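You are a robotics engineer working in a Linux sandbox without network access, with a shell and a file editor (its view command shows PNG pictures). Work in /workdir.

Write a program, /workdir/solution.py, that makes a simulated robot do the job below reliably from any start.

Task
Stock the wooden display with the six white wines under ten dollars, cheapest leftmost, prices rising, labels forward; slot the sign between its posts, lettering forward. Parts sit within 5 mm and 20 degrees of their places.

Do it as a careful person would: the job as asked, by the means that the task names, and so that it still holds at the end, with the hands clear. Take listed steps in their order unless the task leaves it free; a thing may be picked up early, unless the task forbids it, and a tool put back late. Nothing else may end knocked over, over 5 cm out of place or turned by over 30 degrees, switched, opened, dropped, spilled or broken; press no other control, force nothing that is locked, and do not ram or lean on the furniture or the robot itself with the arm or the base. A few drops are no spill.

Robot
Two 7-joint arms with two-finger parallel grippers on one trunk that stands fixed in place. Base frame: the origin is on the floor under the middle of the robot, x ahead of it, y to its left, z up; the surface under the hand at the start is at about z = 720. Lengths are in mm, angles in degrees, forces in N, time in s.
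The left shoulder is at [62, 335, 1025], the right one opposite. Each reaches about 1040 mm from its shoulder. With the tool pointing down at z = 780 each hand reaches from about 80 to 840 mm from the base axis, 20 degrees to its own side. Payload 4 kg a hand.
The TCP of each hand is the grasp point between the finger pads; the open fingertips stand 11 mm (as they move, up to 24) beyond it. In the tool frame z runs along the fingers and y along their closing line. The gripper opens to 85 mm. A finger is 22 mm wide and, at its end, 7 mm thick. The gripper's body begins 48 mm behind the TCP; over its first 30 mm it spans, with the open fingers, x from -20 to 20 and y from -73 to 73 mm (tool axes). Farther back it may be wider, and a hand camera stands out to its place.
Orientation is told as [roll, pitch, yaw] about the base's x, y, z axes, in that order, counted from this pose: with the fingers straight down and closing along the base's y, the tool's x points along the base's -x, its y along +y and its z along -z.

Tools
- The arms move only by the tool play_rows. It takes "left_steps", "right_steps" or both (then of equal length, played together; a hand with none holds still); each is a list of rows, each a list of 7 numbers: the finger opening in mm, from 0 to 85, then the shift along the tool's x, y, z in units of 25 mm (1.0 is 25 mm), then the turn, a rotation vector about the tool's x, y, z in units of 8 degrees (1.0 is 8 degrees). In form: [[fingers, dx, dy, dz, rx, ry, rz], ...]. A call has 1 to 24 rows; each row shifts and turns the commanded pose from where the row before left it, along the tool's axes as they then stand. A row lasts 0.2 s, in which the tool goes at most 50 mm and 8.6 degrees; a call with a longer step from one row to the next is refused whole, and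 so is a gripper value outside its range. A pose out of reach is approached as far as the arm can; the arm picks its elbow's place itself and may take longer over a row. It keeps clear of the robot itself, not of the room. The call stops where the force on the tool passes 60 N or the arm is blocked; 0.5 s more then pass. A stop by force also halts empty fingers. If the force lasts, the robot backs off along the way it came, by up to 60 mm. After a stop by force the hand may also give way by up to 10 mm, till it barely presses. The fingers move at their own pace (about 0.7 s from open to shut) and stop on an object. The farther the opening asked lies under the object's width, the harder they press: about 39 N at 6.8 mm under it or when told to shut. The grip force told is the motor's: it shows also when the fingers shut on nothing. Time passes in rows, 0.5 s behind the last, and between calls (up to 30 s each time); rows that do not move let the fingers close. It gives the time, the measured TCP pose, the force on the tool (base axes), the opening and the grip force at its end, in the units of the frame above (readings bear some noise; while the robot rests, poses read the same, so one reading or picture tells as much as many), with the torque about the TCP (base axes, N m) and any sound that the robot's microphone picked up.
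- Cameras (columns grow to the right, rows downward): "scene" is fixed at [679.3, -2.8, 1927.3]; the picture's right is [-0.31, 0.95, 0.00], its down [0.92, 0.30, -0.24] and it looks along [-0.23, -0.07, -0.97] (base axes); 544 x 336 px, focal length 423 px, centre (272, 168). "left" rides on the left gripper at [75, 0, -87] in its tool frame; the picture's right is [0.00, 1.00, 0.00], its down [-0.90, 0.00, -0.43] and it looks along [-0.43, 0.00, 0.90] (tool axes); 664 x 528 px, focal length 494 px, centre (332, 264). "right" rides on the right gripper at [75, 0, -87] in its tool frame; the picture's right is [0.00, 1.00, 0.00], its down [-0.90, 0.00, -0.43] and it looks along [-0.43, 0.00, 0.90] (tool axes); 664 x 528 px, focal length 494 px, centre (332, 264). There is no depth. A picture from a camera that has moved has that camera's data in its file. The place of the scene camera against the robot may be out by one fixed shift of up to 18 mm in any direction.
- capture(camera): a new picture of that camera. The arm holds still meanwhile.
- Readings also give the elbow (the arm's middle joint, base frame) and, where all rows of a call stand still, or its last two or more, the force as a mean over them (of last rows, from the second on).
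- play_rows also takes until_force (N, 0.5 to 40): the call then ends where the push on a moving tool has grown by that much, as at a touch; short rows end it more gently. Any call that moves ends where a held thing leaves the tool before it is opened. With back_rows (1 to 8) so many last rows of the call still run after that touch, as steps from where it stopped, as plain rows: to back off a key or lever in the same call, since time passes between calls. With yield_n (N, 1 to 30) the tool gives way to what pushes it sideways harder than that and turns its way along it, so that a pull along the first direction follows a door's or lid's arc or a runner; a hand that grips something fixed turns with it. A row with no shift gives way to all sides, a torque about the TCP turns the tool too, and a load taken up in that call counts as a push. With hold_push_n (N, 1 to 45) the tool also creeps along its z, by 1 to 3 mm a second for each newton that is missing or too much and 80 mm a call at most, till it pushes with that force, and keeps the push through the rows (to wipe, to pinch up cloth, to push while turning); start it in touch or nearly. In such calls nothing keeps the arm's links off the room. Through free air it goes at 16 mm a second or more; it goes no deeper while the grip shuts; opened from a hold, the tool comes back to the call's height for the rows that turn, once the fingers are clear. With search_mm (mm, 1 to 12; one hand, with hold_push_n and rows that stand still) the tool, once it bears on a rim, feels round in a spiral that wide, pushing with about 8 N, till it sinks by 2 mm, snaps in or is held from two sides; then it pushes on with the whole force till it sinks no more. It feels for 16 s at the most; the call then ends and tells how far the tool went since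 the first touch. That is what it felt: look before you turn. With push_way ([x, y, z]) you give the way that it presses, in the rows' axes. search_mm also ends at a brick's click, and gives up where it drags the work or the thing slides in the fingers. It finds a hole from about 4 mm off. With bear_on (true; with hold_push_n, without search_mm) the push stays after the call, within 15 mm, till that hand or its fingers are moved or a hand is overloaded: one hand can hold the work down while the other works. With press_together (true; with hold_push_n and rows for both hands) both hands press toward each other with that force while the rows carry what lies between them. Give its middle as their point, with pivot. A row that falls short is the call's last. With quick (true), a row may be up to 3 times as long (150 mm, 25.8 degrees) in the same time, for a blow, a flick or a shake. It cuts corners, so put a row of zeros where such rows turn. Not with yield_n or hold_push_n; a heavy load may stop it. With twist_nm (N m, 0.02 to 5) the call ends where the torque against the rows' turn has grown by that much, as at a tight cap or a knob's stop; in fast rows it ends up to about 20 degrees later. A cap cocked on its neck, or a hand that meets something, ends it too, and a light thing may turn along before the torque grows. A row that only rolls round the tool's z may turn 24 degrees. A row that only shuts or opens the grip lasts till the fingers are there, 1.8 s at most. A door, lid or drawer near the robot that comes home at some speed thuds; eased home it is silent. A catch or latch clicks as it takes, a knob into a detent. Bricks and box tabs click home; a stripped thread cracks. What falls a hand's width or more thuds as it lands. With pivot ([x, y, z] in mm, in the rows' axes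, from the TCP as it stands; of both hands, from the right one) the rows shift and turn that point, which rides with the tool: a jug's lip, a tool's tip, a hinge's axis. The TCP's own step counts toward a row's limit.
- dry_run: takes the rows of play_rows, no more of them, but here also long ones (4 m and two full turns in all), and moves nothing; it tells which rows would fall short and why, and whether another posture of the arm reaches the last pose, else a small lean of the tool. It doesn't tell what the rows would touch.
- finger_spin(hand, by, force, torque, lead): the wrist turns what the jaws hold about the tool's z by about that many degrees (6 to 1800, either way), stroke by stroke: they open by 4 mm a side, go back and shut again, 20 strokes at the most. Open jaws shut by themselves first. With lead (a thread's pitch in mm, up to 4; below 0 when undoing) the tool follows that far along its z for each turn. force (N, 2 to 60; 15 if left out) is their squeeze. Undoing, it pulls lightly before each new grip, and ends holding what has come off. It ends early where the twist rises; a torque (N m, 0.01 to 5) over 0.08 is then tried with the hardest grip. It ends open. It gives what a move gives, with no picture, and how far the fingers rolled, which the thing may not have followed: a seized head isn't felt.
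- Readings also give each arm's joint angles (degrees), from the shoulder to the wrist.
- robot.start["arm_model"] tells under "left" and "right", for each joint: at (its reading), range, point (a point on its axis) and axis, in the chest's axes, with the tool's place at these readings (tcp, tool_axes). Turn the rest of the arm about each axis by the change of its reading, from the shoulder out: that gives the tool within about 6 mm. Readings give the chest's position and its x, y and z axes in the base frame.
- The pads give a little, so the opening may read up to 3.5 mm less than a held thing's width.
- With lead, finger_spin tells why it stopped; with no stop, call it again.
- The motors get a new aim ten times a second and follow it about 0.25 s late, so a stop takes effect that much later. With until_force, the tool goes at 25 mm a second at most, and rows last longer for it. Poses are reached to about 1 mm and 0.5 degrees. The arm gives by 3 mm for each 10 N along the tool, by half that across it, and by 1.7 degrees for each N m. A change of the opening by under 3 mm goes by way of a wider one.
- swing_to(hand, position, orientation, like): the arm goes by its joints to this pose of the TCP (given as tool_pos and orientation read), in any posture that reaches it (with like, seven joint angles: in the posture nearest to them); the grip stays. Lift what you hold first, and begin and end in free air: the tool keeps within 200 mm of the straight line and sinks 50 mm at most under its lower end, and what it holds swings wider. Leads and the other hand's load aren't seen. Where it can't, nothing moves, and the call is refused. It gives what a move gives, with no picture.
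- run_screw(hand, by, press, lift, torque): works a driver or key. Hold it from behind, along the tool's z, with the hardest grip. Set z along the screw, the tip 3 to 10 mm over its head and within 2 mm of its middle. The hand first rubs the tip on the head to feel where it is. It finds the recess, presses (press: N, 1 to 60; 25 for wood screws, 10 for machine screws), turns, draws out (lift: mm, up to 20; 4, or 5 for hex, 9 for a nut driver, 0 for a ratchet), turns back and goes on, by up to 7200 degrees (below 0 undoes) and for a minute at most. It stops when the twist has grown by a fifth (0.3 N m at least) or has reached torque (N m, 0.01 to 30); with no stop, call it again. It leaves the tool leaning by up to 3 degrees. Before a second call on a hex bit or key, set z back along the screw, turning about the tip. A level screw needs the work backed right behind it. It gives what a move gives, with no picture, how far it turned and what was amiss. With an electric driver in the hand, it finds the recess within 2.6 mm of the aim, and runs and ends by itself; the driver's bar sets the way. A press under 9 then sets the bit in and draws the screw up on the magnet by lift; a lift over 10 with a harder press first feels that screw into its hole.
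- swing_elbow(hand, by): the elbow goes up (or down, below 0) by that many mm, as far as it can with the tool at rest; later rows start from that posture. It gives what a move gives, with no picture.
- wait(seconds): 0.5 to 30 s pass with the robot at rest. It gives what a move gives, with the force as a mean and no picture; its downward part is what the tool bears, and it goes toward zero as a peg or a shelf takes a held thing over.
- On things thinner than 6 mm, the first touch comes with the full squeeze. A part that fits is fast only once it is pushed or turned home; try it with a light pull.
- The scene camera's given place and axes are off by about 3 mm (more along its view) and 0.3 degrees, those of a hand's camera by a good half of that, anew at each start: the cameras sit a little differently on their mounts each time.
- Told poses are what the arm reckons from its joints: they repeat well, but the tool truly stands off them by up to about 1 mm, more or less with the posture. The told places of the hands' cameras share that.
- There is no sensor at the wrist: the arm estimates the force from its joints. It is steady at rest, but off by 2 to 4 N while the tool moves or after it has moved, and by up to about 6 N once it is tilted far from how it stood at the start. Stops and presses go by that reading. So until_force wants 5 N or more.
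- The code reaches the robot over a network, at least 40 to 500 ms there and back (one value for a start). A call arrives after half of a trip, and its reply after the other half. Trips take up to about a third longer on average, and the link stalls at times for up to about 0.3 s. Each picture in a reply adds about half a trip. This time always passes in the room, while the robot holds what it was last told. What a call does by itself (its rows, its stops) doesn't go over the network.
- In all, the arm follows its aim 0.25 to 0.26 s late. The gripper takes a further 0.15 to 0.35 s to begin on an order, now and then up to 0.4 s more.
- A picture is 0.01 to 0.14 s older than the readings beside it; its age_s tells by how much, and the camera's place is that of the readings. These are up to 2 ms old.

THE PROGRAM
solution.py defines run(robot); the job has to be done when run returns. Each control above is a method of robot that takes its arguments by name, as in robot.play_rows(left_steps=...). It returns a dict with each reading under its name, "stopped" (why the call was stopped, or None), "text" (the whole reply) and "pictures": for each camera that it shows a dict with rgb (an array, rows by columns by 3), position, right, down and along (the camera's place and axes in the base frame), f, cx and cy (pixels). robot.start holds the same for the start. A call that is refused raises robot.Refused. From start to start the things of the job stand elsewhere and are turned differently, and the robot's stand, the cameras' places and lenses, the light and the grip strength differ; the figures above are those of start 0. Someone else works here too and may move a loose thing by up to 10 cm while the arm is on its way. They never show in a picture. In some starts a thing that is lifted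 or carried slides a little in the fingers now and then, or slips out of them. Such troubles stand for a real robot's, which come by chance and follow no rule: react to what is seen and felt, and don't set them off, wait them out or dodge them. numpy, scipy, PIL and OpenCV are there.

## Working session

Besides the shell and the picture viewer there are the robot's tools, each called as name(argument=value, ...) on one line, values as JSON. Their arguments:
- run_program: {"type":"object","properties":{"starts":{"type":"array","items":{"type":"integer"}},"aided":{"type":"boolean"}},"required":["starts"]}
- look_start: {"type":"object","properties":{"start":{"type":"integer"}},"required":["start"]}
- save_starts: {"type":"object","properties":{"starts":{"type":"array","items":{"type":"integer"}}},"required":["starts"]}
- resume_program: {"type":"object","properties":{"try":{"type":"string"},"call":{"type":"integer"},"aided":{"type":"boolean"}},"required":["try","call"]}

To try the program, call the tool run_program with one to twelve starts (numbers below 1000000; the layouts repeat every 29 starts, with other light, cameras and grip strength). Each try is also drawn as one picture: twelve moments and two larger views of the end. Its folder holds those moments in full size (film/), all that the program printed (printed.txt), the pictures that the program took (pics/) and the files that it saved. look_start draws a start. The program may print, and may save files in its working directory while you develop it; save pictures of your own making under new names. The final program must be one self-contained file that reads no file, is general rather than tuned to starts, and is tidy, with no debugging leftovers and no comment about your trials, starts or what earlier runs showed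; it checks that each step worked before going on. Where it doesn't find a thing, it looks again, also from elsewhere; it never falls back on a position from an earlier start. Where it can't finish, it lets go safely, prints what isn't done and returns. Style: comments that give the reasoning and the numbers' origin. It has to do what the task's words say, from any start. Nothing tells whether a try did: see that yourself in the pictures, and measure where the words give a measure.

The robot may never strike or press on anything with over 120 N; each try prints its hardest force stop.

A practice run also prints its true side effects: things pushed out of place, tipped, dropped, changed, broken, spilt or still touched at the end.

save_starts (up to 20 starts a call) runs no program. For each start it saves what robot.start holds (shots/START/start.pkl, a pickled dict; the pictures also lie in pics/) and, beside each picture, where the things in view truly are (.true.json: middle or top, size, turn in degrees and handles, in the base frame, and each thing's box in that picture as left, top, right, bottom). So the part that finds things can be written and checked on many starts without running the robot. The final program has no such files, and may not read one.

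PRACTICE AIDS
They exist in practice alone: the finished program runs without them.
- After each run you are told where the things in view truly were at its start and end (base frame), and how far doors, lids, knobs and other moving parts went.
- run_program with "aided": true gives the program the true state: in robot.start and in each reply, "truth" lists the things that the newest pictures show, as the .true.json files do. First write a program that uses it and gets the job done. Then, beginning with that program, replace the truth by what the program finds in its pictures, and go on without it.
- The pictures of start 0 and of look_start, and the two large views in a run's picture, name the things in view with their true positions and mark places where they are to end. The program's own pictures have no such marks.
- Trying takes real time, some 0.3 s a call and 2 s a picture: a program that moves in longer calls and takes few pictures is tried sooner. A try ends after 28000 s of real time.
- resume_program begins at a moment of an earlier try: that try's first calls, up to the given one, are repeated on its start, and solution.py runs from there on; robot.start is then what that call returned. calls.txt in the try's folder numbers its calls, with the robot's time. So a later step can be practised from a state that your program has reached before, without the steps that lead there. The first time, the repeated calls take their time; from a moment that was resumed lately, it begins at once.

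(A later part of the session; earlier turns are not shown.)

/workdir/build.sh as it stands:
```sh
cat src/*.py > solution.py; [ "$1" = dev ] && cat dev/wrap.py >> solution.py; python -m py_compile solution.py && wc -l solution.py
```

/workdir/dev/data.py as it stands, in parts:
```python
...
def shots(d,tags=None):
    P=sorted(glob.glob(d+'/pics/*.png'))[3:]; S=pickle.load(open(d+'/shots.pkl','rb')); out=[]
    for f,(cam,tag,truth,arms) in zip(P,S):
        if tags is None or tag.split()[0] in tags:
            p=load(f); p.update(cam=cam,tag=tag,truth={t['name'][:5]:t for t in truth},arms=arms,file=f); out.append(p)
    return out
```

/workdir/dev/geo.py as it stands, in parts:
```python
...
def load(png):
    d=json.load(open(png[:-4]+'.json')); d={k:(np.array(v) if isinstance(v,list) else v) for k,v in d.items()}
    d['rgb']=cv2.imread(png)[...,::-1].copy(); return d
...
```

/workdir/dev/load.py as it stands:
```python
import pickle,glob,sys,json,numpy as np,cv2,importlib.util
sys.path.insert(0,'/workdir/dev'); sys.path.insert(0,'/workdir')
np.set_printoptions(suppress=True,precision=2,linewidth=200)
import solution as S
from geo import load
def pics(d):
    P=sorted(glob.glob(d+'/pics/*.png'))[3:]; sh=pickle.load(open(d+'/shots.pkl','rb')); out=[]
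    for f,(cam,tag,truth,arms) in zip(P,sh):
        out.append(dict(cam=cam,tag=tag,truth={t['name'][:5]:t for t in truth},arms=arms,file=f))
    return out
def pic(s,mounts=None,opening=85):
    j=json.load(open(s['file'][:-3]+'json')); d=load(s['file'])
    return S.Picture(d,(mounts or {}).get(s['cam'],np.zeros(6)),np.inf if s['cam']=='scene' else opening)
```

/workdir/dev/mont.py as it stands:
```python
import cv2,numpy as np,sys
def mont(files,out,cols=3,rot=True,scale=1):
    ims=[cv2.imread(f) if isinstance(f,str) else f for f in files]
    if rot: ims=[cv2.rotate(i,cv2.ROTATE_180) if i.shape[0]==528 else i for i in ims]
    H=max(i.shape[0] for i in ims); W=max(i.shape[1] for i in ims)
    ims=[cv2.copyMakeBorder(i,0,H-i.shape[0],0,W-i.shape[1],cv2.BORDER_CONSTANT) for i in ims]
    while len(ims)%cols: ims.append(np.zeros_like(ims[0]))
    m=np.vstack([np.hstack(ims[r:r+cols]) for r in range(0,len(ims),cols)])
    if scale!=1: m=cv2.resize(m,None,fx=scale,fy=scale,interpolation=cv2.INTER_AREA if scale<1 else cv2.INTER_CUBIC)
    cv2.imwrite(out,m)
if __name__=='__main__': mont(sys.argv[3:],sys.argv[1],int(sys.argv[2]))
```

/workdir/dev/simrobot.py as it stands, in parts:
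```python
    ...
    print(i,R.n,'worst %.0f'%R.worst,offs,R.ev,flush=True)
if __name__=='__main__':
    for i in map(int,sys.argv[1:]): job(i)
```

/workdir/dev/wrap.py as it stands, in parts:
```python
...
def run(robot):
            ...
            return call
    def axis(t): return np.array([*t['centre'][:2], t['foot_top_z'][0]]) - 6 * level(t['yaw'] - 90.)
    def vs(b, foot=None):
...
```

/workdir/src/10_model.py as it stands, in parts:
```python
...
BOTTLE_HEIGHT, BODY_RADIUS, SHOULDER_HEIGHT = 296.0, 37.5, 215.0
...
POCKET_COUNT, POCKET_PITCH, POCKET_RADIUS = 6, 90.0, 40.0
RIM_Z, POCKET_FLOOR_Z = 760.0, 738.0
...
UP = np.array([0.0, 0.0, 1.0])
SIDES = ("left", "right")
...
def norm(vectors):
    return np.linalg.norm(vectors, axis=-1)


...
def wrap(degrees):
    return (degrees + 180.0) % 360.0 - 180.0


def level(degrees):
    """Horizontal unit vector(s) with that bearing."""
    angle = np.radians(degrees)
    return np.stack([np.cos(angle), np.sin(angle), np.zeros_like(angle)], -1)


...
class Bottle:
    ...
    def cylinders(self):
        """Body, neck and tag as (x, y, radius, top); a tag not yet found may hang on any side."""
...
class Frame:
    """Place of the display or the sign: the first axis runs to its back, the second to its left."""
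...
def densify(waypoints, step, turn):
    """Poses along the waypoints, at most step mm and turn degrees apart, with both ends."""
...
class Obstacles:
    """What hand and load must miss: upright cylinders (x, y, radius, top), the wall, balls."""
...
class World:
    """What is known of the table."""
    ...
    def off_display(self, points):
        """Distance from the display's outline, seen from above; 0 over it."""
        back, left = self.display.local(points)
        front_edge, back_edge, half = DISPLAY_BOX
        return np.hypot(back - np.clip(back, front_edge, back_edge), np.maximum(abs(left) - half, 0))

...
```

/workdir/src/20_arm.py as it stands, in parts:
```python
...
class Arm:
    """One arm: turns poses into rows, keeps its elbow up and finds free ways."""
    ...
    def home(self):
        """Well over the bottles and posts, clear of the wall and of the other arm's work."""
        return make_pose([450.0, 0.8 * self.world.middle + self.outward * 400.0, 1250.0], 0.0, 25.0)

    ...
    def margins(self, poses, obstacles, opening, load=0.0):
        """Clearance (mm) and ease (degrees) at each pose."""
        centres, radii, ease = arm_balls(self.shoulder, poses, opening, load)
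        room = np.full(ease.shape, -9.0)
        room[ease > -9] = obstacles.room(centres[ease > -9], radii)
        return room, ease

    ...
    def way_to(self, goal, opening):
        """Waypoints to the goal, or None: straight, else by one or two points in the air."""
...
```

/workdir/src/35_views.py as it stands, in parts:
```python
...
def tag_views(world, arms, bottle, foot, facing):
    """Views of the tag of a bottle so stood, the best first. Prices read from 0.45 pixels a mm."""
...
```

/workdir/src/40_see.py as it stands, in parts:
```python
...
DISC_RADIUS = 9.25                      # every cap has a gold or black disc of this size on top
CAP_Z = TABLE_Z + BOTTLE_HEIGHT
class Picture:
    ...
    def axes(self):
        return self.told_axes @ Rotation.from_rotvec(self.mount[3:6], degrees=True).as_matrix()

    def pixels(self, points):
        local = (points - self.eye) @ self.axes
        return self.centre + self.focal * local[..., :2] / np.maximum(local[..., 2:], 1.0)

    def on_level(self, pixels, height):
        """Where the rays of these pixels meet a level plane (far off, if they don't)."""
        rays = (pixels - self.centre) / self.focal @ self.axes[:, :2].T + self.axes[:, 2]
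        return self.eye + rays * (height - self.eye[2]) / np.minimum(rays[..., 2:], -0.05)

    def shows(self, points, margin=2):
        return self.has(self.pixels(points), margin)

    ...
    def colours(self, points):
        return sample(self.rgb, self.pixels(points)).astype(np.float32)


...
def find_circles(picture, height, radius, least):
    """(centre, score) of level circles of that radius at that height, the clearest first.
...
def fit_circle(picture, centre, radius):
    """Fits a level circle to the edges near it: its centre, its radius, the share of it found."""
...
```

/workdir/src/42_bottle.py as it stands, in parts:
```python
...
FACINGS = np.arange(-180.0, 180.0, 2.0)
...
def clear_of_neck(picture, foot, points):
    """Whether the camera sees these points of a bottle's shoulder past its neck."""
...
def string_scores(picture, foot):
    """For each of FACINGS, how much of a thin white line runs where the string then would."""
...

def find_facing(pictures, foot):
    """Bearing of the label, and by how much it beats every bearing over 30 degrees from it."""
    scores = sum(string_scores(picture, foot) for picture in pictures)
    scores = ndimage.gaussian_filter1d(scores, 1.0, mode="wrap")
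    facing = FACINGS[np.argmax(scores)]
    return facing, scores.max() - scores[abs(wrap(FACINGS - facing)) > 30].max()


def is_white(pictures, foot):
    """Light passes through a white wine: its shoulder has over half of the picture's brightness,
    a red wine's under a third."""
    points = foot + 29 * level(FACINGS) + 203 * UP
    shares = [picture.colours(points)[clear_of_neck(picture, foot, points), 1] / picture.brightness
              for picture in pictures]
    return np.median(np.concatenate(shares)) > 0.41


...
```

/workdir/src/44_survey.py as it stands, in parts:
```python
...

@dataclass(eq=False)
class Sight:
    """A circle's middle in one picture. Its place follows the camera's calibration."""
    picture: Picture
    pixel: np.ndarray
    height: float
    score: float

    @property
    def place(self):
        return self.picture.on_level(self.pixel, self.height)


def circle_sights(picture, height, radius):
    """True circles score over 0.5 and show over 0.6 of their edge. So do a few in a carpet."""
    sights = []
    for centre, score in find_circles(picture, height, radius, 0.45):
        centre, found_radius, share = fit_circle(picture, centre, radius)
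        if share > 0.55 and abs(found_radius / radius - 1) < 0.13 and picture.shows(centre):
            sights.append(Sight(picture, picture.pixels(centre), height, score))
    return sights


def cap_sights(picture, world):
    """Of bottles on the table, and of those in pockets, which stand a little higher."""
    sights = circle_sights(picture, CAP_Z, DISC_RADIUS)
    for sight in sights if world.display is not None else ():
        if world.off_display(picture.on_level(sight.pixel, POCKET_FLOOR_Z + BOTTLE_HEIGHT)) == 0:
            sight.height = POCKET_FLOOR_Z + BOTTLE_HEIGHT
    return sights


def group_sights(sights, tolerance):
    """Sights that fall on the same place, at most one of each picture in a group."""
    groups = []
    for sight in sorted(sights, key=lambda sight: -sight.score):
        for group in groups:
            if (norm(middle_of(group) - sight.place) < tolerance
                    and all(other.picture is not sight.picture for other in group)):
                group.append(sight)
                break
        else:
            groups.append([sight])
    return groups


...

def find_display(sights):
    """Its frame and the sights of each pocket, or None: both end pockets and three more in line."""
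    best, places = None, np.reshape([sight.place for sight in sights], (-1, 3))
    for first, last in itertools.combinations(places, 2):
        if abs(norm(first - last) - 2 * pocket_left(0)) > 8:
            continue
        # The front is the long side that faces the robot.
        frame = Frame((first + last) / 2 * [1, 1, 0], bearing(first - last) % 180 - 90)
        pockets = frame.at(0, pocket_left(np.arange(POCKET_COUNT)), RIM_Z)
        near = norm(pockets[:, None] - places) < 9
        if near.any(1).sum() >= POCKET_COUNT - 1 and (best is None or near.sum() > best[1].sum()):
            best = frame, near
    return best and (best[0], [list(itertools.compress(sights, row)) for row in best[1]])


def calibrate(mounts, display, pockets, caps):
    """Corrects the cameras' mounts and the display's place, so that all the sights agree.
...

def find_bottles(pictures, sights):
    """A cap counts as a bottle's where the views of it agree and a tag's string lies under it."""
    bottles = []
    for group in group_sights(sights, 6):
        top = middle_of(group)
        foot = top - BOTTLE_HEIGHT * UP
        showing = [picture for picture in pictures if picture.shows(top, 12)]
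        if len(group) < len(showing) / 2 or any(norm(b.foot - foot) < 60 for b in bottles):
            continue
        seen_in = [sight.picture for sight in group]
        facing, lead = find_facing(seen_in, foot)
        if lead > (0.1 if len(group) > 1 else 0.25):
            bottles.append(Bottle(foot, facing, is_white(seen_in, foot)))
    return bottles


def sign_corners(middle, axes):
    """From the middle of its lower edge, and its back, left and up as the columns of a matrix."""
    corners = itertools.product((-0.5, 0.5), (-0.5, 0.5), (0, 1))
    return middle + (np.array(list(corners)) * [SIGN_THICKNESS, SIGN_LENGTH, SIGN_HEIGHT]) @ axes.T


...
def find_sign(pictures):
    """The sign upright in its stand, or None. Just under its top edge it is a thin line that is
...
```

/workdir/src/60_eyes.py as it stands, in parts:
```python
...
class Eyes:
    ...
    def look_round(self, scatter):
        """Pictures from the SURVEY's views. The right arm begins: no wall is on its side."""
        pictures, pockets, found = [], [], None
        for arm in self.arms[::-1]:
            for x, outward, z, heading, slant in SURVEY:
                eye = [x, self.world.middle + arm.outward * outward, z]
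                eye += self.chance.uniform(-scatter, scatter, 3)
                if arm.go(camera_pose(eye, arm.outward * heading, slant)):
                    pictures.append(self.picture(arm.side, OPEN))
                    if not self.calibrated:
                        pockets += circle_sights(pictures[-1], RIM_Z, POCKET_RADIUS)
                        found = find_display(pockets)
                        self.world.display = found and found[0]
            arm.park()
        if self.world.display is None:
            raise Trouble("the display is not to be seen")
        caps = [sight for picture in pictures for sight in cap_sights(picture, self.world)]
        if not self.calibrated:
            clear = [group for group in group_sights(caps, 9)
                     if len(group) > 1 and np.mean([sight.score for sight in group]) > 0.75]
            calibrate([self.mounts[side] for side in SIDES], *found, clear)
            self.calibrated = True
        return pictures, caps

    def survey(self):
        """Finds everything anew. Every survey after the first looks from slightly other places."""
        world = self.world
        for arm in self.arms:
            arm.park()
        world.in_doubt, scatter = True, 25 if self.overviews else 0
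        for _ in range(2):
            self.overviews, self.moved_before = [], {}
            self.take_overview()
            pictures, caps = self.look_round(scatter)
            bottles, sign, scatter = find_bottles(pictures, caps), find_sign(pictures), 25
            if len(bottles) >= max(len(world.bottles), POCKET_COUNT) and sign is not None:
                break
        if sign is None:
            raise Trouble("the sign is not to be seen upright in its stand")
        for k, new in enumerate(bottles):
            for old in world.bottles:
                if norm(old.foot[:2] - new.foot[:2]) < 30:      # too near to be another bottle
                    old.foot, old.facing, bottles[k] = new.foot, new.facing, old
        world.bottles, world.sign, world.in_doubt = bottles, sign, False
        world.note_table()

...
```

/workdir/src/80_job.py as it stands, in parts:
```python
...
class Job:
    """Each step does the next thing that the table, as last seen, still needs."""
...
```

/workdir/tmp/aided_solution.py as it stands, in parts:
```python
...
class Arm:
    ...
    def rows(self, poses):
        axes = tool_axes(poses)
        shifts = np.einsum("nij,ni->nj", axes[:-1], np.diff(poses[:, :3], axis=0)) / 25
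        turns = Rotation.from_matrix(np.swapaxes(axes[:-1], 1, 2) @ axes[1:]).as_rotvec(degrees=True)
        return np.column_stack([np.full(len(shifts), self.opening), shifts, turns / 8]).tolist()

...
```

```bash
cd /workdir && python - <<'EOF'
import sys; sys.path.insert(0,'/workdir/dev')
from load import *
import collections
from mont import mont
d='/workdir/runs/022_start2'
sh=pics(d)
top=np.array([294.3,-545,1016.]); ims=[]
for s in sh[6:8]:
    p=pic(s)
    for x,sc in S.find_circles(p,S.CAP_Z,9.25,0.45):
        if S.norm(x-top)<15: print(x,sc,S.fit_circle(p,x,9.25))
    a=np.arange(-30,30,0.125); ims.append(np.uint8(p.colours(top+a[:,None]*S.level(0.)+a[:,None,None]*S.level(90.)))[...,::-1].copy())
mont(ims,'tmp/a.png',2)
for d in sorted(glob.glob('/workdir/runs/*/shots.pkl')):
    sh=pickle.load(open(d,'rb')); print(d.split('/')[3],dict(collections.Counter(str(s[1]).split()[0] if s[1] else '' for s in sh)))
EOF
```

```text
[ 290.35 -546.54 1016.  ] 0.7094016 (array([ 290.74, -546.3 , 1016.  ]), np.float64(9.914411225119395), np.float64(0.4666666666666667))
[ 290.57 -547.72 1016.  ] 0.79063046 (array([ 290.72, -546.57, 1016.  ]), np.float64(9.829728664124389), np.float64(0.5333333333333333))
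011_start10 {'start': 1, 'survey': 14, 'home': 2, 'tag': 4}
011_start11 {'start': 1, 'survey': 14, 'home': 2, 'tag': 3}
011_start16 {'start': 1, 'survey': 14, 'home': 2, 'tag': 3}
011_start5 {'start': 1, 'survey': 14, 'home': 2, 'tag': 3}
011_start6 {'start': 1, 'survey': 14, 'home': 2, 'tag': 1}
011_start7 {'start': 1, 'survey': 14, 'home': 2, 'tag': 1}
012_start16 {'start': 1, 'survey': 14, 'home': 2, 'tag': 9, 'pre': 12, 'grip': 6, 'carried': 6, 'post': 6}
014_start5 {'start': 1, 'survey': 14, 'home': 2, 'tag': 8, 'pre': 14, 'grip': 7, 'carried': 7, 'post': 6, 'lost': 3, 'end': 4}
015_start11 {'start': 1, 'survey': 14, 'home': 2, 'tag': 10, 'pre': 12, 'grip': 6, 'carried': 6, 'post': 6, 'end': 4}
015_start14 {'start': 1, 'survey': 14, 'home': 2, 'tag': 10, 'pre': 16, 'grip': 8, 'carried': 8, 'lost': 3, 'post': 7, 'end': 4}
015_start17 {'start': 1, 'survey': 14, 'home': 2, 'tag': 8, 'pre': 14, 'grip': 7, 'carried': 7, 'post': 7, 'end': 4}
015_start35 {'start': 1, 'survey': 14, 'home': 2, 'tag': 9, 'pre': 8, 'grip': 4, 'carried': 3, 'post': 3, 'lost': 3}
015_start39 {'start': 1, 'survey': 14, 'home': 2, 'tag': 10, 'pre': 14, 'grip': 7, 'carried': 7, 'post': 7, 'end': 4}
015_start42 {'start': 1, 'survey': 14, 'home': 2, 'tag': 8, 'pre': 12, 'grip': 6, 'carried': 6, 'post': 6, 'end': 4}
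015_start48 {'start': 1, 'survey': 14, 'home': 2, 'tag': 10, 'pre': 12, 'grip': 6, 'carried': 6, 'post': 6, 'end': 4}
015_start7 {'start': 1, 'survey': 14, 'home': 2, 'tag': 9, 'pre': 12, 'grip': 6, 'carried': 6, 'post': 6, 'end': 4}
022_start2 {'survey': 51, 'check_unmoved': 24, 'read_tag': 8, 'look_closely': 14, 'look_at_sink': 33, 'watch': 14}
```

View /workdir/tmp/a.png

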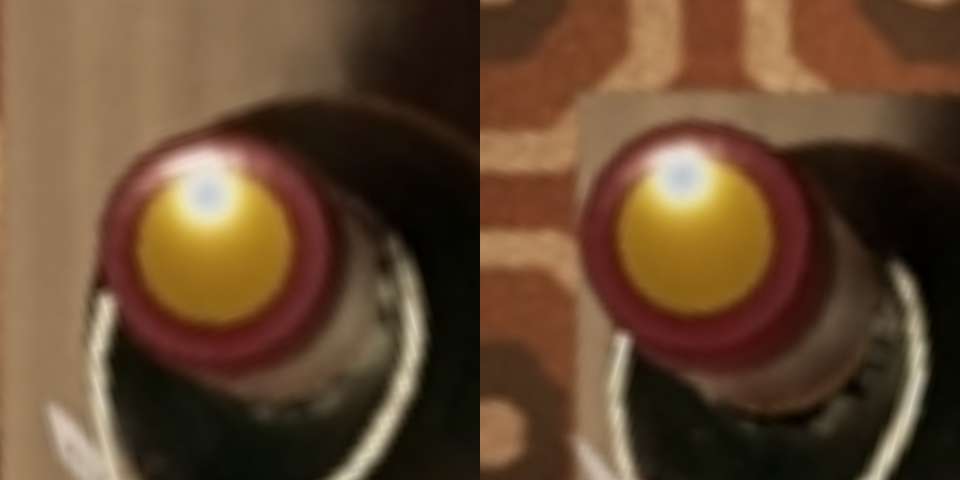

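```bash
cd /workdir && cat > dev/capdata.py <<'EOF'
import sys; sys.path.insert(0,'/workdir/dev')
from load import *
import multiprocessing as mp
def axis(t): return np.array([*t['centre'][:2], t['foot_top_z'][0]]) - 6 * S.level(t['yaw'] - 90.)
def surveys():
    out=[]
    for d in sorted(glob.glob('/workdir/runs/0[1-9][0-9]_start*')):
        if not glob.glob(d+'/shots.pkl') or 16<=int(d.split('/')[-1][:3])<=21: continue
        sh=pics(d); cur=[]
        for s in sh+[dict(tag='',cam='')]:
            if str(s['tag']).startswith('survey') and s['cam']!='scene': cur.append(s)
            elif cur:
                if len(cur)>8:
                    T={}
                    for c in sh[:sh.index(cur[0]) if False else 0]+cur: T.update(c['truth'])
                    out.append((d,cur,{k:v for k,v in T.items() if k!='chalk' and 'foot_top_z' in v and 290<v['foot_top_z'][1]-v['foot_top_z'][0]<300}))
                cur=[]
    return out
def one(a):
    d,cur,T=a; rows=[]
    tops={k:axis(v)+296*S.UP for k,v in T.items()}
    for i,s in enumerate(cur):
        p=pic(s); hit=set()
        for x,sc in S.find_circles(p,S.CAP_Z,9.25,0.3):
            k=min(tops,key=lambda k:S.norm(p.pixels(tops[k])-p.pixels(x))); true=S.norm(p.on_level(p.pixels(tops[k]),S.CAP_Z)-x)<7 and k not in hit
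            if true: hit.add(k)
            if not true and sc<0.4: continue
            c,r,share=S.fit_circle(p,x,9.25)
            z=tops[k][2] if true else S.CAP_Z
            f,lead=S.find_facing([p],p.on_level(p.pixels(x),z)-296*S.UP)
            rows.append(dict(d=d,i=i,file=s['file'],cam=s['cam'],k=k if true else None,top=tops[k],x=x,sc=sc,c=c,r=r,share=share,lead=lead,f=f,tf=T[k]['yaw']-90,shown=p.shows(x,12)))
        for k in tops:
            if k not in hit and p.shows(tops[k],12): rows.append(dict(d=d,i=i,file=s['file'],cam=s['cam'],k=k,top=tops[k],x=None,sc=0,shown=True))
    return rows
if __name__=='__main__':
    sv=surveys(); print(len(sv),[len(t) for _,_,t in sv])
    with mp.Pool(2) as P: R=sum(P.map(one,sv),[])
    pickle.dump(R,open('/workdir/tmp/caps.pkl','wb'))
EOF
time python dev/capdata.py && python - <<'EOF'
import pickle,numpy as np
np.set_printoptions(suppress=True,precision=2,linewidth=200)
R=pickle.load(open('/workdir/tmp/caps.pkl','rb'))
T=[r for r in R if r['k'] and r['shown']]; F=[r for r in R if not r['k']]
q=[0,1,2,5,10,25,50,75,95,99,100]
print(len(T),len(F),'missed',sum(r['x'] is None for r in T))
for key in ('sc','share','r','lead'):
    print(key,'T',np.percentile([r[key] for r in T if r['x'] is not None],q)); print(key,'F',np.percentile([r[key] for r in F],q))
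for k in sorted({r['k'] for r in T}):
    t=[r for r in T if r['k']==k and r['x'] is not None]; print(k,len(t),sum(r['k']==k and r['x'] is None for r in T),np.percentile([r['sc'] for r in t],[0,5,50]),np.percentile([r['share'] for r in t],[0,5,50]),np.percentile([r['lead'] for r in t],[0,5,25,50]))
EOF
```

```text
3 [8, 8, 8]
106 1991 missed 0
sc T [0.65 0.69 0.69 0.71 0.74 0.78 0.85 0.95 0.98 0.99 0.99]
sc F [0.4  0.4  0.4  0.41 0.41 0.43 0.48 0.68 0.76 0.78 0.98]
share T [0.5  0.72 0.79 0.83 0.87 0.88 0.93 0.98 1.   1.   1.  ]
share F [0.22 0.32 0.35 0.38 0.42 0.48 0.55 0.62 0.68 0.73 1.  ]
r T [ 8.77  8.77  8.8   8.84  8.88  8.96  9.13  9.42  9.86 10.   10.06]
r F [ 8.22  8.54  8.69  8.85  8.93  9.11  9.28  9.5   9.84 10.11 11.33]
lead T [0.18 0.2  0.22 0.27 0.34 0.42 0.5  0.62 0.71 0.75 0.76]
lead F [0.   0.   0.   0.   0.   0.   0.01 0.03 0.07 0.17 0.66]
chard 15 0 [0.72 0.73 0.84] [0.5  0.65 0.98] [0.21 0.25 0.44 0.54]
cheni 13 0 [0.69 0.7  0.8 ] [0.87 0.87 0.9 ] [0.31 0.34 0.39 0.43]
merlo 11 0 [0.65 0.68 0.95] [0.8  0.82 0.92] [0.39 0.39 0.43 0.46]
pinot 12 0 [0.69 0.7  0.79] [0.88 0.89 0.95] [0.2  0.23 0.33 0.43]
riesl 16 0 [0.86 0.87 0.95] [0.82 0.83 0.88] [0.33 0.39 0.54 0.6 ]
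sauvi 15 0 [0.78 0.78 0.82] [0.87 0.88 0.93] [0.24 0.28 0.37 0.56]
semil 10 0 [0.75 0.76 0.79] [0.9  0.91 0.93] [0.4  0.41 0.6  0.67]
viogn 14 0 [0.74 0.75 0.8 ] [0.87 0.88 0.95] [0.18 0.33 0.44 0.47]
real	0m16.866s
user	0m23.949s
sys	0m0.886s
```

```bash
cd /workdir && python - <<'EOF'
import sys; sys.path.insert(0,'/workdir/dev')
from load import *
sh=pics('/workdir/runs/015_start7'); print([(s['cam'],s['tag'],len(s['truth'])) for s in sh[:20]])
sh=pics('/workdir/runs/022_start2'); print([(s['cam'],s['tag'],len(s['truth'])) for s in sh[:20]]); print(sh[0]['truth'].keys(), sh[7]['truth'].keys())
EOF
```

```text
[('scene', 'start', 9), ('left', 'survey', 7), ('left', 'survey', 7), ('left', 'survey', 7), ('left', 'survey', 7), ('left', 'survey', 8), ('left', 'survey', 8), ('left', 'survey', 8), ('left', 'home', 9), ('right', 'survey', 9), ('right', 'survey', 9), ('right', 'survey', 9), ('right', 'survey', 9), ('right', 'survey', 9), ('right', 'survey', 9), ('right', 'survey', 9), ('right', 'home', 9), ('left', 'tag merlo', 9), ('left', 'tag semil', 9), ('left', 'tag musca', 9)]
[('scene', 'survey', 9), ('right', 'survey', 9), ('right', 'survey', 9), ('right', 'survey', 9), ('right', 'survey', 9), ('right', 'survey', 9), ('right', 'survey', 9), ('right', 'survey', 9), ('right', 'survey', 9), ('left', 'survey', 7), ('left', 'survey', 7), ('left', 'survey', 7), ('left', 'survey', 7), ('left', 'survey', 7), ('left', 'survey', 7), ('left', 'survey', 7), ('left', 'survey', 7), ('scene', 'check_unmoved', 9), ('left', 'read_tag', 9), ('scene', 'check_unmoved', 9)]
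dict_keys(['pinot', 'riesl', 'cheni', 'chard', 'sauvi', 'viogn', 'chalk', 'semil', 'merlo']) dict_keys(['pinot', 'riesl', 'cheni', 'chard', 'sauvi', 'viogn', 'chalk', 'semil', 'merlo'])
```

```bash
cd /workdir && python - <<'EOF'
import re
s=open('dev/capdata.py').read()
a=s.index('def surveys'); b=s.index('def one')
s=s[:a]+'''def surveys():
    out=[]
    for d in sorted(glob.glob('/workdir/runs/0[1-9][0-9]_start*')):
        if not glob.glob(d+'/shots.pkl') or 16<=int(d.split('/')[-1][:3])<=21: continue
        sh=pics(d); cur=[]; A={}
        for s in sh: A.update(s['truth'])
        if 'chalk' not in A: continue
        sign=next(s['truth']['chalk']['centre'] for s in sh if 'chalk' in s['truth'])
        for s in sh+[dict(tag='',cam='')]:
            if s['tag'] in('survey','home') and s['cam']!='scene': cur.append(s)
            elif cur:
                if len(cur)>8:
                    T={k:A.get(k,dict(centre=[sign[0]+o[0],sign[1]+o[1],0],foot_top_z=[720,1016],yaw=90,rough=True)) for k,o in dict(merlo=(-19,378),musca=(-19,-248),gamay=(-19,-506),semil=(171,487)).items()}
                    for c in cur: T.update(c['truth'])
                    out.append((d,cur,{k:v for k,v in T.items() if k!='chalk' and 'foot_top_z' in v and 290<v['foot_top_z'][1]-v['foot_top_z'][0]<300}))
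                cur=[]
    return out
'''+s[b:]
s=s.replace("S.CAP_Z)-x)<7 and k not in hit","S.CAP_Z)-x)<(14 if T[k].get('rough') else 8) and k not in hit").replace("top=tops[k],x=x,","top=tops[k],rough=T[k].get('rough'),x=x,")
open('dev/capdata.py','w').write(s)
EOF
time python dev/capdata.py && cat > dev/capstat.py <<'EOF'
import pickle,numpy as np
np.set_printoptions(suppress=True,precision=2,linewidth=200)
R=pickle.load(open('/workdir/tmp/caps.pkl','rb'))
T=[r for r in R if r['k'] and r['shown']]; F=[r for r in R if not r['k']]
q=[0,1,2,5,10,25,50,75,95,99,99.9,100]
print(len(T),len(F),'missed',sum(r['x'] is None for r in T))
for key in ('sc','share','r','lead'):
    print(key,'T',np.percentile([r[key] for r in T if r['x'] is not None],q)); print(key,'F',np.percentile([r[key] for r in F],q))
for k in sorted({r['k'] for r in T}):
    t=[r for r in T if r['k']==k and r['x'] is not None]; print(k,len(t),sum(r['k']==k and r['x'] is None for r in T),np.percentile([r['sc'] for r in t],[0,5,50]),np.percentile([r['share'] for r in t],[0,5,50]),np.percentile([r['lead'] for r in t],[0,5,25,50]))
print([(r['file'][14:],r['x'].round(),round(float(r['sc']),2),round(float(r['lead']),2),round(float(np.linalg.norm((r['x']-r['top'])[:2])))) for r in sorted(F,key=lambda r:-r['lead']) if np.linalg.norm((r['x']-r['top'])[:2])>50][:12])
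EOF
python dev/capstat.py
```

```text
19 [10, 10, 10, 10, 10, 10, 10, 10, 10, 10, 10, 10, 10, 10, 10, 10, 10, 10, 10]
503 11130 missed 0
sc T [0.51 0.63 0.69 0.71 0.76 0.81 0.88 0.94 0.98 0.99 0.99 0.99]
sc F [0.4  0.4  0.4  0.4  0.41 0.42 0.45 0.65 0.84 0.89 0.93 0.94]
share T [0.47 0.55 0.72 0.82 0.85 0.9  0.95 1.   1.   1.   1.   1.  ]
share F [0.18 0.3  0.33 0.38 0.42 0.47 0.52 0.58 0.72 0.95 0.98 1.  ]
r T [ 8.69  8.77  8.79  8.84  8.88  9.02  9.18  9.42  9.86  9.99 10.13 10.16]
r F [ 8.21  8.61  8.74  8.86  8.95  9.1   9.3   9.55  9.98 10.22 10.85 14.3 ]
lead T [0.03 0.09 0.14 0.21 0.31 0.38 0.49 0.61 0.73 0.8  0.83 0.85]
lead F [0.   0.   0.   0.   0.   0.   0.01 0.03 0.08 0.12 0.27 0.56]
chard 92 0 [0.65 0.7  0.84] [0.5  0.72 1.  ] [0.19 0.28 0.37 0.46]
cheni 46 0 [0.59 0.63 0.87] [0.8  0.84 0.91] [0.3  0.31 0.38 0.44]
gamay 27 0 [0.69 0.71 0.84] [0.47 0.56 0.88] [0.21 0.39 0.5  0.54]
merlo 44 0 [0.65 0.74 0.89] [0.8  0.82 0.93] [0.39 0.41 0.44 0.49]
musca 38 0 [0.51 0.63 0.94] [0.73 0.81 1.  ] [0.05 0.14 0.37 0.39]
pinot 47 0 [0.69 0.71 0.84] [0.72 0.88 0.93] [0.06 0.08 0.25 0.36]
riesl 54 0 [0.77 0.86 0.95] [0.75 0.83 0.88] [0.11 0.17 0.35 0.51]
sauvi 60 0 [0.72 0.78 0.92] [0.87 0.88 0.93] [0.03 0.3  0.35 0.45]
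semil 45 0 [0.75 0.77 0.86] [0.85 0.88 0.93] [0.37 0.41 0.57 0.63]
viogn 50 0 [0.68 0.76 0.86] [0.75 0.88 0.97] [0.13 0.18 0.41 0.49]
[('022_start2/pics/123_right.png', array([ 374., -253., 1016.]), 0.42, 0.2, 86), ('015_start42/pics/046_right.png', array([1062., -592., 1016.]), 0.45, 0.19, 407), ('015_start14/pics/041_right.png', array([1060., -395., 1016.]), 0.43, 0.17, 389), ('022_start2/pics/368_left.png', array([ 821.,  113., 1016.]), 0.4, 0.17, 298), ('011_start7/pics/040_right.png', array([ 992., -663., 1016.]), 0.4, 0.17, 413), ('011_start16/pics/016_left.png', array([ 864.,  -88., 1016.]), 0.8, 0.16, 333), ('011_start5/pics/017_left.png', array([ 924., -187., 1016.]), 0.82, 0.16, 348), ('015_start7/pics/044_right.png', array([1060., -714., 1016.]), 0.48, 0.16, 499), ('011_start16/pics/040_right.png', array([ 924., -629., 1016.]), 0.69, 0.16, 320), ('014_start5/pics/018_left.png', array([ 924., -187., 1016.]), 0.82, 0.16, 348), ('015_start11/pics/041_right.png', array([ 924., -526., 1016.]), 0.69, 0.16, 227), ('022_start2/pics/123_right.png', array([ 375., -228., 1016.]), 0.5, 0.16, 72)]
real	1m7.026s
user	2m5.676s
sys	0m3.027s
```

```bash
cd /workdir && python - <<'EOF'
import re
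s=open('src/44_survey.py').read()
a=s.index('@dataclass(eq=False)\nclass Sight'); b=s.index('def group_sights')
s=s[:a]+'''@dataclass(eq=False)
class Sight:
    """A circle's middle in one picture. Its place follows the camera's calibration."""
    picture: Picture
    pixel: np.ndarray
    height: float
    score: float
    clean: bool                         # most of its edge lies on a circle of the right size

    @property
    def place(self):
        return self.picture.on_level(self.pixel, self.height)

    @property
    def foot(self):
        return self.place - BOTTLE_HEIGHT * UP


def circle_sights(picture, height, radius):
    """True circles score over 0.5, but so do many in a carpet. A glint may spoil the fine fit."""
    sights = []
    for rough, score in find_circles(picture, height, radius, 0.45):
        centre, found_radius, share = fit_circle(picture, rough, radius)
        clean = share > 0.55 and abs(found_radius / radius - 1) < 0.13
        if picture.shows(rough):
            pixel = picture.pixels(centre if clean else rough)
            sights.append(Sight(picture, pixel, height, score, clean))
    return sights


def cap_sights(picture, world):
    """Of bottles on the table, and of those in pockets, which stand a little higher."""
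    sights = circle_sights(picture, CAP_Z, DISC_RADIUS)
    for sight in sights:
        if world.off_display(picture.on_level(sight.pixel, POCKET_FLOOR_Z + BOTTLE_HEIGHT)) == 0:
            sight.height = POCKET_FLOOR_Z + BOTTLE_HEIGHT
    return sights


'''+s[b:]
a=s.index('def group_sights'); b=s.index('def find_display')
s=s[:a]+'''def group_sights(sights):
    """Sights that fall on the same place, at most one of each picture in a group. Cameras that
    are not yet calibrated disagree by up to 8 mm."""
    sights = sorted(sights, key=lambda sight: -sight.score)
    places = np.reshape([sight.place for sight in sights], (-1, 3))
    groups, free = [], np.ones(len(sights), bool)
    while free.any():
        group = {}
        for k in np.flatnonzero(free & (norm(places - places[np.argmax(free)]) < 10)):
            group.setdefault(sights[k].picture, sights[k])
            free[k] = False
        groups.append(list(group.values()))
    return groups


def middle_of(sights):
    return np.median([sight.place for sight in sights], axis=0)


'''+s[b:]
a=s.index('def find_bottles'); b=s.index('def sign_corners')
s=s[:a]+'''def find_caps(pictures, sights):
    """The sights of each bottle's cap: at least half of the pictures that show the place agree
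    on it, and a tag's string lies under it."""
    caps = []
    for group in group_sights(sights):
        top = middle_of(group)
        if (len(group) >= sum(picture.shows(top, 12) for picture in pictures) / 2
                and all(norm((middle_of(cap) - top)[:2]) > 60 for cap in caps)
                and find_facing(group)[1] > 0.22):
            caps.append(group)
    return caps


'''+s[b:]
open('src/44_survey.py','w').write(s)
s=open('src/42_bottle.py').read()
s=s.replace('''def find_facing(pictures, foot):
    """Bearing of the label, and by how much it beats every bearing over 30 degrees from it."""
    scores = sum(string_scores(picture, foot) for picture in pictures)''','''def find_facing(sights):
    """Bearing of the label, and by how much it beats every bearing over 30 degrees from it.

    A bottle's string leads by about 0.5 in each picture, anything else by under 0.2 in all.
    """
    scores = sum(string_scores(sight.picture, sight.foot) for sight in sights)''')
s=s.replace('''def is_white(pictures, foot):''','''def is_white(sights):''')
s=s.replace('''    points = foot + 29 * level(FACINGS) + 203 * UP
    shares = [picture.colours(points)[clear_of_neck(picture, foot, points), 1] / picture.brightness
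              for picture in pictures]
    return np.median(np.concatenate(shares)) > 0.41''','''    shares = []
    for sight in sights:
        points = sight.foot + 29 * level(FACINGS) + 203 * UP
        points = points[clear_of_neck(sight.picture, sight.foot, points)]
        shares += list(sight.picture.colours(points)[:, 1] / sight.picture.brightness)
    return np.median(shares) > 0.41''')
open('src/42_bottle.py','w').write(s)
s=open('src/60_eyes.py').read()
s=s.replace('''                        pockets += circle_sights(pictures[-1], RIM_Z, POCKET_RADIUS)
''','''                        rims = circle_sights(pictures[-1], RIM_Z, POCKET_RADIUS)
                        pockets += [sight for sight in rims if sight.clean]
''')
s=s.replace('''        caps = [sight for picture in pictures for sight in cap_sights(picture, self.world)]
        if not self.calibrated:
            clear = [group for group in group_sights(caps, 9)
                     if len(group) > 1 and np.mean([sight.score for sight in group]) > 0.75]
            calibrate([self.mounts[side] for side in SIDES], *found, clear)
            self.calibrated = True
        return pictures, caps
''','''        sights = [sight for picture in pictures for sight in cap_sights(picture, self.world)]
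        caps = find_caps(pictures, sights)
        if not self.calibrated:
            calibrate([self.mounts[side] for side in SIDES], *found, caps)
            self.calibrated = True
        bottles = [Bottle(middle_of(cap) - BOTTLE_HEIGHT * UP, find_facing(cap)[0], is_white(cap))
                   for cap in caps]
        return bottles, find_sign(pictures)
''')
s=s.replace('''            pictures, caps = self.look_round(scatter)
            bottles, sign, scatter = find_bottles(pictures, caps), find_sign(pictures), 25
''','''            (bottles, sign), scatter = self.look_round(scatter), 25
''')
open('src/60_eyes.py','w').write(s)
EOF
sh build.sh && cat > dev/survtest.py <<'EOF'
import sys; sys.path.insert(0,'/workdir/dev')
from capdata import *
def one(a):
    d,cur,T=a; M={k:np.zeros(6) for k in ('left','right')}; P=[pic(s,M) for s in cur]; w=S.World()
    rims=[s for p in P for s in S.circle_sights(p,S.RIM_Z,40) if s.clean]; found=S.find_display(rims)
    if not found: return d+' no display'
    w.display=found[0]
    sights=[s for p in P for s in S.cap_sights(p,w)]; caps=S.find_caps(P,sights)
    tops={k:axis(v)+296*S.UP for k,v in T.items()}
    fl=[0]
    for g in S.group_sights(sights):
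        t=S.middle_of(g)
        if min(S.norm((t-x)[:2]) for x in tops.values())>60 and len(g)>=sum(p.shows(t,12) for p in P)/2: fl.append(S.find_facing(g)[1])
    S.calibrate([M['left'],M['right']],*found,caps)
    E=[];FE=[];L=[];W=[]
    for c in caps:
        t=S.middle_of(c); k=min(tops,key=lambda k:S.norm(tops[k]-t)); f,l=S.find_facing(c); L.append((round(float(l),2),len(c),k)); W.append(S.is_white(c)==(k not in('merlo','gamay')))
        if not T[k].get('rough'): E.append((t-tops[k])[:2]); FE.append(S.wrap(f-T[k]['yaw']+90))
    out='%s n=%d minlead %s false %.2f err mean %s max %.1f facing %.0f white %s'%(d[14:],len(caps),min(L),max(fl),np.mean(E,0),S.norm(np.array(E)).max(),np.abs(FE).max(),all(W))
    CE=[]
    for s in pics(d):
        if s['tag'].startswith(('pre','look_closely')) and s['cam']!='scene':
            p=pic(s,M,62); pose=s['arms'][s['cam']][0] if isinstance(s['arms'],dict) and s['cam'] in s['arms'] else None
            tt={k:axis(v)+296*S.UP for k,v in s['truth'].items() if k!='chalk'}; k=min(tt,key=lambda k:S.norm(tt[k]-p.eye-160*p.axes[:,2]))
            if k not in tops or S.norm(tt[k]-tops[k])>1: continue
            ss=S.circle_sights(p,tt[k][2],9.25); x=min(ss,key=lambda x:S.norm(x.place-tt[k]),default=None)
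            if x is None or S.norm(x.place-tt[k])>20: continue
            c=min(caps,key=lambda c:S.norm(S.middle_of(c)-tt[k])); CE.append([*(x.place-tt[k])[:2],*(S.middle_of(c)-tt[k])[:2],x.clean])
    return out,CE
if __name__=='__main__':
    sv=surveys(); sv=[x for x in sv if len(sys.argv)<2 or sys.argv[1] in x[0]]
    with mp.Pool(2) as P: R=P.map(one,sv)
    CE=[]
    for r in R:
        print(r if isinstance(r,str) else r[0])
        if not isinstance(r,str): CE+=r[1]
    CE=np.array(CE); print(len(CE),'clean',CE[:,4].mean())
    for w in (0,0.3,0.5,0.7,1): e=S.norm(w*CE[:,:2]+(1-w)*CE[:,2:4]); print(w,np.percentile(e,[50,90,100]))
EOF
time python dev/survtest.py
```

```text
1870 solution.py
011_start10 n=10 minlead (0.35, 1, 'cheni') false 0.15 err mean [ 0.02 -0.4 ] max 2.0 facing 4 white True
011_start11 n=10 minlead (0.68, 2, 'sauvi') false 0.14 err mean [-0.17 -0.14] max 0.7 facing 6 white True
011_start16 n=10 minlead (0.6, 1, 'gamay') false 0.16 err mean [-0.21  0.42] max 1.3 facing 6 white True
011_start5 n=10 minlead (0.33, 1, 'cheni') false 0.16 err mean [-0.08  0.08] max 1.0 facing 4 white True
011_start6 n=10 minlead (0.49, 2, 'musca') false 0.20 err mean [1.37 0.4 ] max 2.3 facing 2 white True
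011_start7 n=10 minlead (0.45, 1, 'musca') false 0.15 err mean [0.57 1.14] max 2.2 facing 4 white True
012_start16 n=10 minlead (0.62, 1, 'gamay') false 0.15 err mean [-0.46  0.09] max 1.4 facing 8 white True
014_start5 n=10 minlead (0.61, 2, 'pinot') false 0.16 err mean [-0.32 -0.1 ] max 1.1 facing 4 white True
015_start11 n=10 minlead (0.71, 2, 'sauvi') false 0.19 err mean [-0.32 -0.07] max 0.9 facing 6 white True
015_start14 n=10 minlead (0.36, 2, 'viogn') false 0.12 err mean [0.08 0.05] max 1.2 facing 4 white True
015_start17 n=10 minlead (0.34, 2, 'pinot') false 0.16 err mean [0.21 0.33] max 1.2 facing 6 white True
015_start35 n=10 minlead (0.67, 1, 'gamay') false 0.15 err mean [0.49 0.02] max 1.5 facing 6 white True
015_start39 n=10 minlead (0.63, 1, 'pinot') false 0.15 err mean [-0.54 -0.33] max 1.6 facing 4 white True
015_start42 n=10 minlead (0.42, 2, 'pinot') false 0.15 err mean [-0.38 -0.26] max 1.2 facing 3 white True
015_start48 n=10 minlead (0.36, 1, 'pinot') false 0.15 err mean [0.12 0.25] max 0.8 facing 6 white True
015_start7 n=10 minlead (0.47, 1, 'musca') false 0.16 err mean [0.46 1.11] max 1.8 facing 3 white True
022_start2 n=10 minlead (0.94, 2, 'pinot') false 0.07 err mean [-1.28 -0.17] max 2.6 facing 8 white True
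022_start2 n=10 minlead (0.8, 2, 'gamay') false 0.13 err mean [-1.63 -0.09] max 2.1 facing 4 white True
022_start2 n=10 minlead (0.87, 4, 'merlo') false 0.08 err mean [0.02 1.54] max 4.5 facing 4 white True
75 clean 1.0
0 [0.9  1.79 3.22]
0.3 [0.9  1.72 2.38]
0.5 [0.91 1.81 2.4 ]
0.7 [0.94 1.89 2.75]
1 [1.04 2.21 3.27]
real	1m3.461s
user	1m58.706s
sys	0m3.146s
```

```bash
cd /workdir && cat > tmp/hit.py <<'EOF'
import sys; sys.path.insert(0,'/workdir/dev')
from load import *
class R: start=pickle.load(open('/workdir/shots/2/start.pkl','rb'))
j=S.Job(R); w=j.world; w.in_doubt=False
w.display=S.Frame(np.array([523.6,-35,0]),0.); w.sign=S.Frame(np.array([313.8,-35.1,726]),0.)
for x,y,f in [(382,-157,70),(497,293,48),(293,-285,158),(520,-555,-34),(486,-387,-178),(377,222,104),(484,455,-150),(294,345,-166),(334,467,40)]: w.bottles.append(S.Bottle(np.array([x,y,720.]),f))
b=w.bottles[4]; v=S.tag_views(w,j.arms,b,b.foot,b.facing); print(v[0][1].side,v[0][2])
arm=j.arms[1]
S.Arm.pose=property(lambda a: np.array([652,-595,983,-86,-4,0.]) if a.side=='right' else a.home())
way=arm.way_to(v[0][2],85); ps=S.densify(way,45,8)
ob=S.Obstacles(S.Bottle(np.array([294,-545,720.]),140).cylinders(),1000)
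print(np.c_[ps,arm.margins(ps,ob,85)[0]].round())
EOF
python tmp/hit.py
```

```text
right [ 323.02 -453.75  929.24   69.81   36.25    0.  ]
[[ 652. -595.  983.  -86.   -4.    0.  140.]
 [ 641. -590.  994.  -79.   -2.    0.  162.]
 [ 630. -585. 1005.  -71.    0.    0.  183.]
 [ 619. -581. 1016.  -64.    2.    0.  204.]
 [ 608. -576. 1027.  -57.    5.    0.  224.]
 [ 597. -571. 1038.  -49.    7.    0.  233.]
 [ 586. -566. 1049.  -42.    9.    0.  229.]
 [ 575. -562. 1060.  -34.   11.    0.  226.]
 [ 563. -557. 1072.  -27.   13.    0.  220.]
 [ 552. -552. 1083.  -20.   15.    0.  211.]
 [ 541. -547. 1094.  -12.   17.    0.  205.]
 [ 530. -542. 1105.   -5.   19.    0.  200.]
 [ 519. -538. 1116.    2.   22.    0.  197.]
 [ 508. -533. 1127.   10.   24.    0.  196.]
 [ 487. -524. 1107.   17.   25.    0.  166.]
 [ 463. -514. 1082.   25.   27.    0.  131.]
 [ 440. -504. 1056.   32.   28.    0.   98.]
 [ 417. -494. 1031.   40.   30.    0.   64.]
 [ 393. -484. 1006.   47.   32.    0.   32.]
 [ 370. -474.  980.   55.   33.    0.   -0.]
 [ 346. -464.  955.   62.   35.    0.  -22.]
 [ 323. -454.  929.   70.   36.    0.  -31.]]
```

```bash
cd /workdir && grep -A40 SIGN runs/022_start2/log.txt | grep -v watch | cut -c1-220; for d in runs/01[6-9]_* runs/02[01]_*; do echo $d; grep -h "tried" $d/log.txt $d/printed.txt 2>/dev/null| cut -c1-100; done
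```

```text
[348 687] SIGN left [313.6 -34.8 809.  -89.9  30.    0. ] 0.0 104
[363 726]    corners [  28.7  163.9   30.9 -175.2] [1106.9 1132.4] [ 3.2  0.7 -1.9] grip [-43.2   0.   74.9] [ 0.6 -0.1 -3. ] [1109.0, 1230.0]
[365 730]    corners [  75.3  164.6   74.2 -174.5] [1112.2 1137.1] [ 3.7  2.2 -1.3] grip [-42.6   0.   74.7] [ 0.6  0.5 -2. ] [1114.0, 1234.0]
[367 734]    corners [  76.4  165.6   75.6 -173.7] [1089.4 1110.2] [ 2.9  2.  -0.8] grip [-42.8   0.   75.2] [ 0.5 -0.2 -1.8] [1091.0, 1208.0]
[369 736]    corners [  74.9  170.6   75.3 -168.5] [1088.  1113.8] [ 4.5 -1.6 -2. ] grip [-42.3   0.   74.9] [ 0.4  0.6 -1.7] [1089.0, 1212.0]
[371 739]    corners [  75.1  170.2   74.1 -169.4] [1079.9 1097.7] [ 4.4 -1.1  3.6] grip [-40.1   0.   76.7] [-0.4 -0.1 -1.8] [1081.0, 1195.0]
[371 739]    tried (75.0, 1.5) False
[372 739]    corners [  75.1  170.2   74.1 -169.4] [1079.9 1097.7] [ 4.4 -1.1  3.6] grip [-40.1   0.   76.7] [-0.4 -0.1 -1.8] [1081.0, 1195.0]
[374 744]    corners [  74.1  170.8   75.2 -168.7] [1110.8 1127.4] [ 2.6  0.7 -2.3] grip [-39.3   0.   77.1] [-0.4  0.3 -1.5] [1112.0, 1225.0]
[376 747]    corners [  76.9  165.    78.5 -174.2] [1112.7 1135.2] [ 3.5  0.6 -0.8] grip [-39.1   0.   76.6] [ 0.3 -0.5 -1.6] [1114.0, 1233.0]
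[378 750]    corners [  77.3  164.8   76.5 -174.2] [1087.2 1112.7] [ 4.5  1.2 -1.3] grip [-39.8   0.   76.9] [ 0.5  0.8 -1.7] [1089.0, 1209.0]
[380 752]    corners [  78.3  169.7   77.9 -169.1] [1085.6 1114.1] [ 2.5 -1.3 -2.4] grip [-39.2   0.   77.7] [ 0.9  0.3 -1.8] [1088.0, 1211.0]
[382 755]    corners [  77.5  171.    76.3 -169. ] [1086.3 1090.5] [ 2.7 -2.7  0.3] grip [-38.6   0.   77.4] [ 0.4  0.6 -2.1] [1088.0, 1187.0]
[384 758]    corners [  77.2  170.8   76.3 -169.2] [1064.8 1064.8] [ 3.9 -2.2  0.3] grip [-38.6   0.   78.6] [ 0.  -0.3 -2.7] [1068.0, 1163.0]
[386 762]    corners [  76.2  171.8   76.3 -168.2] [1042.1 1042.4] [ 5.8 -3.1  1. ] grip [-39.3   0.   78.2] [ 0.9  0.8 -2.2] [1045.0, 1140.0]
[386 762]    tried (77.5, 2.0) True
[394 779] cpu 81
runs/016_start35
runs/017_start14
runs/018_start14
runs/019_start14
runs/020_start14
runs/021_start11
```

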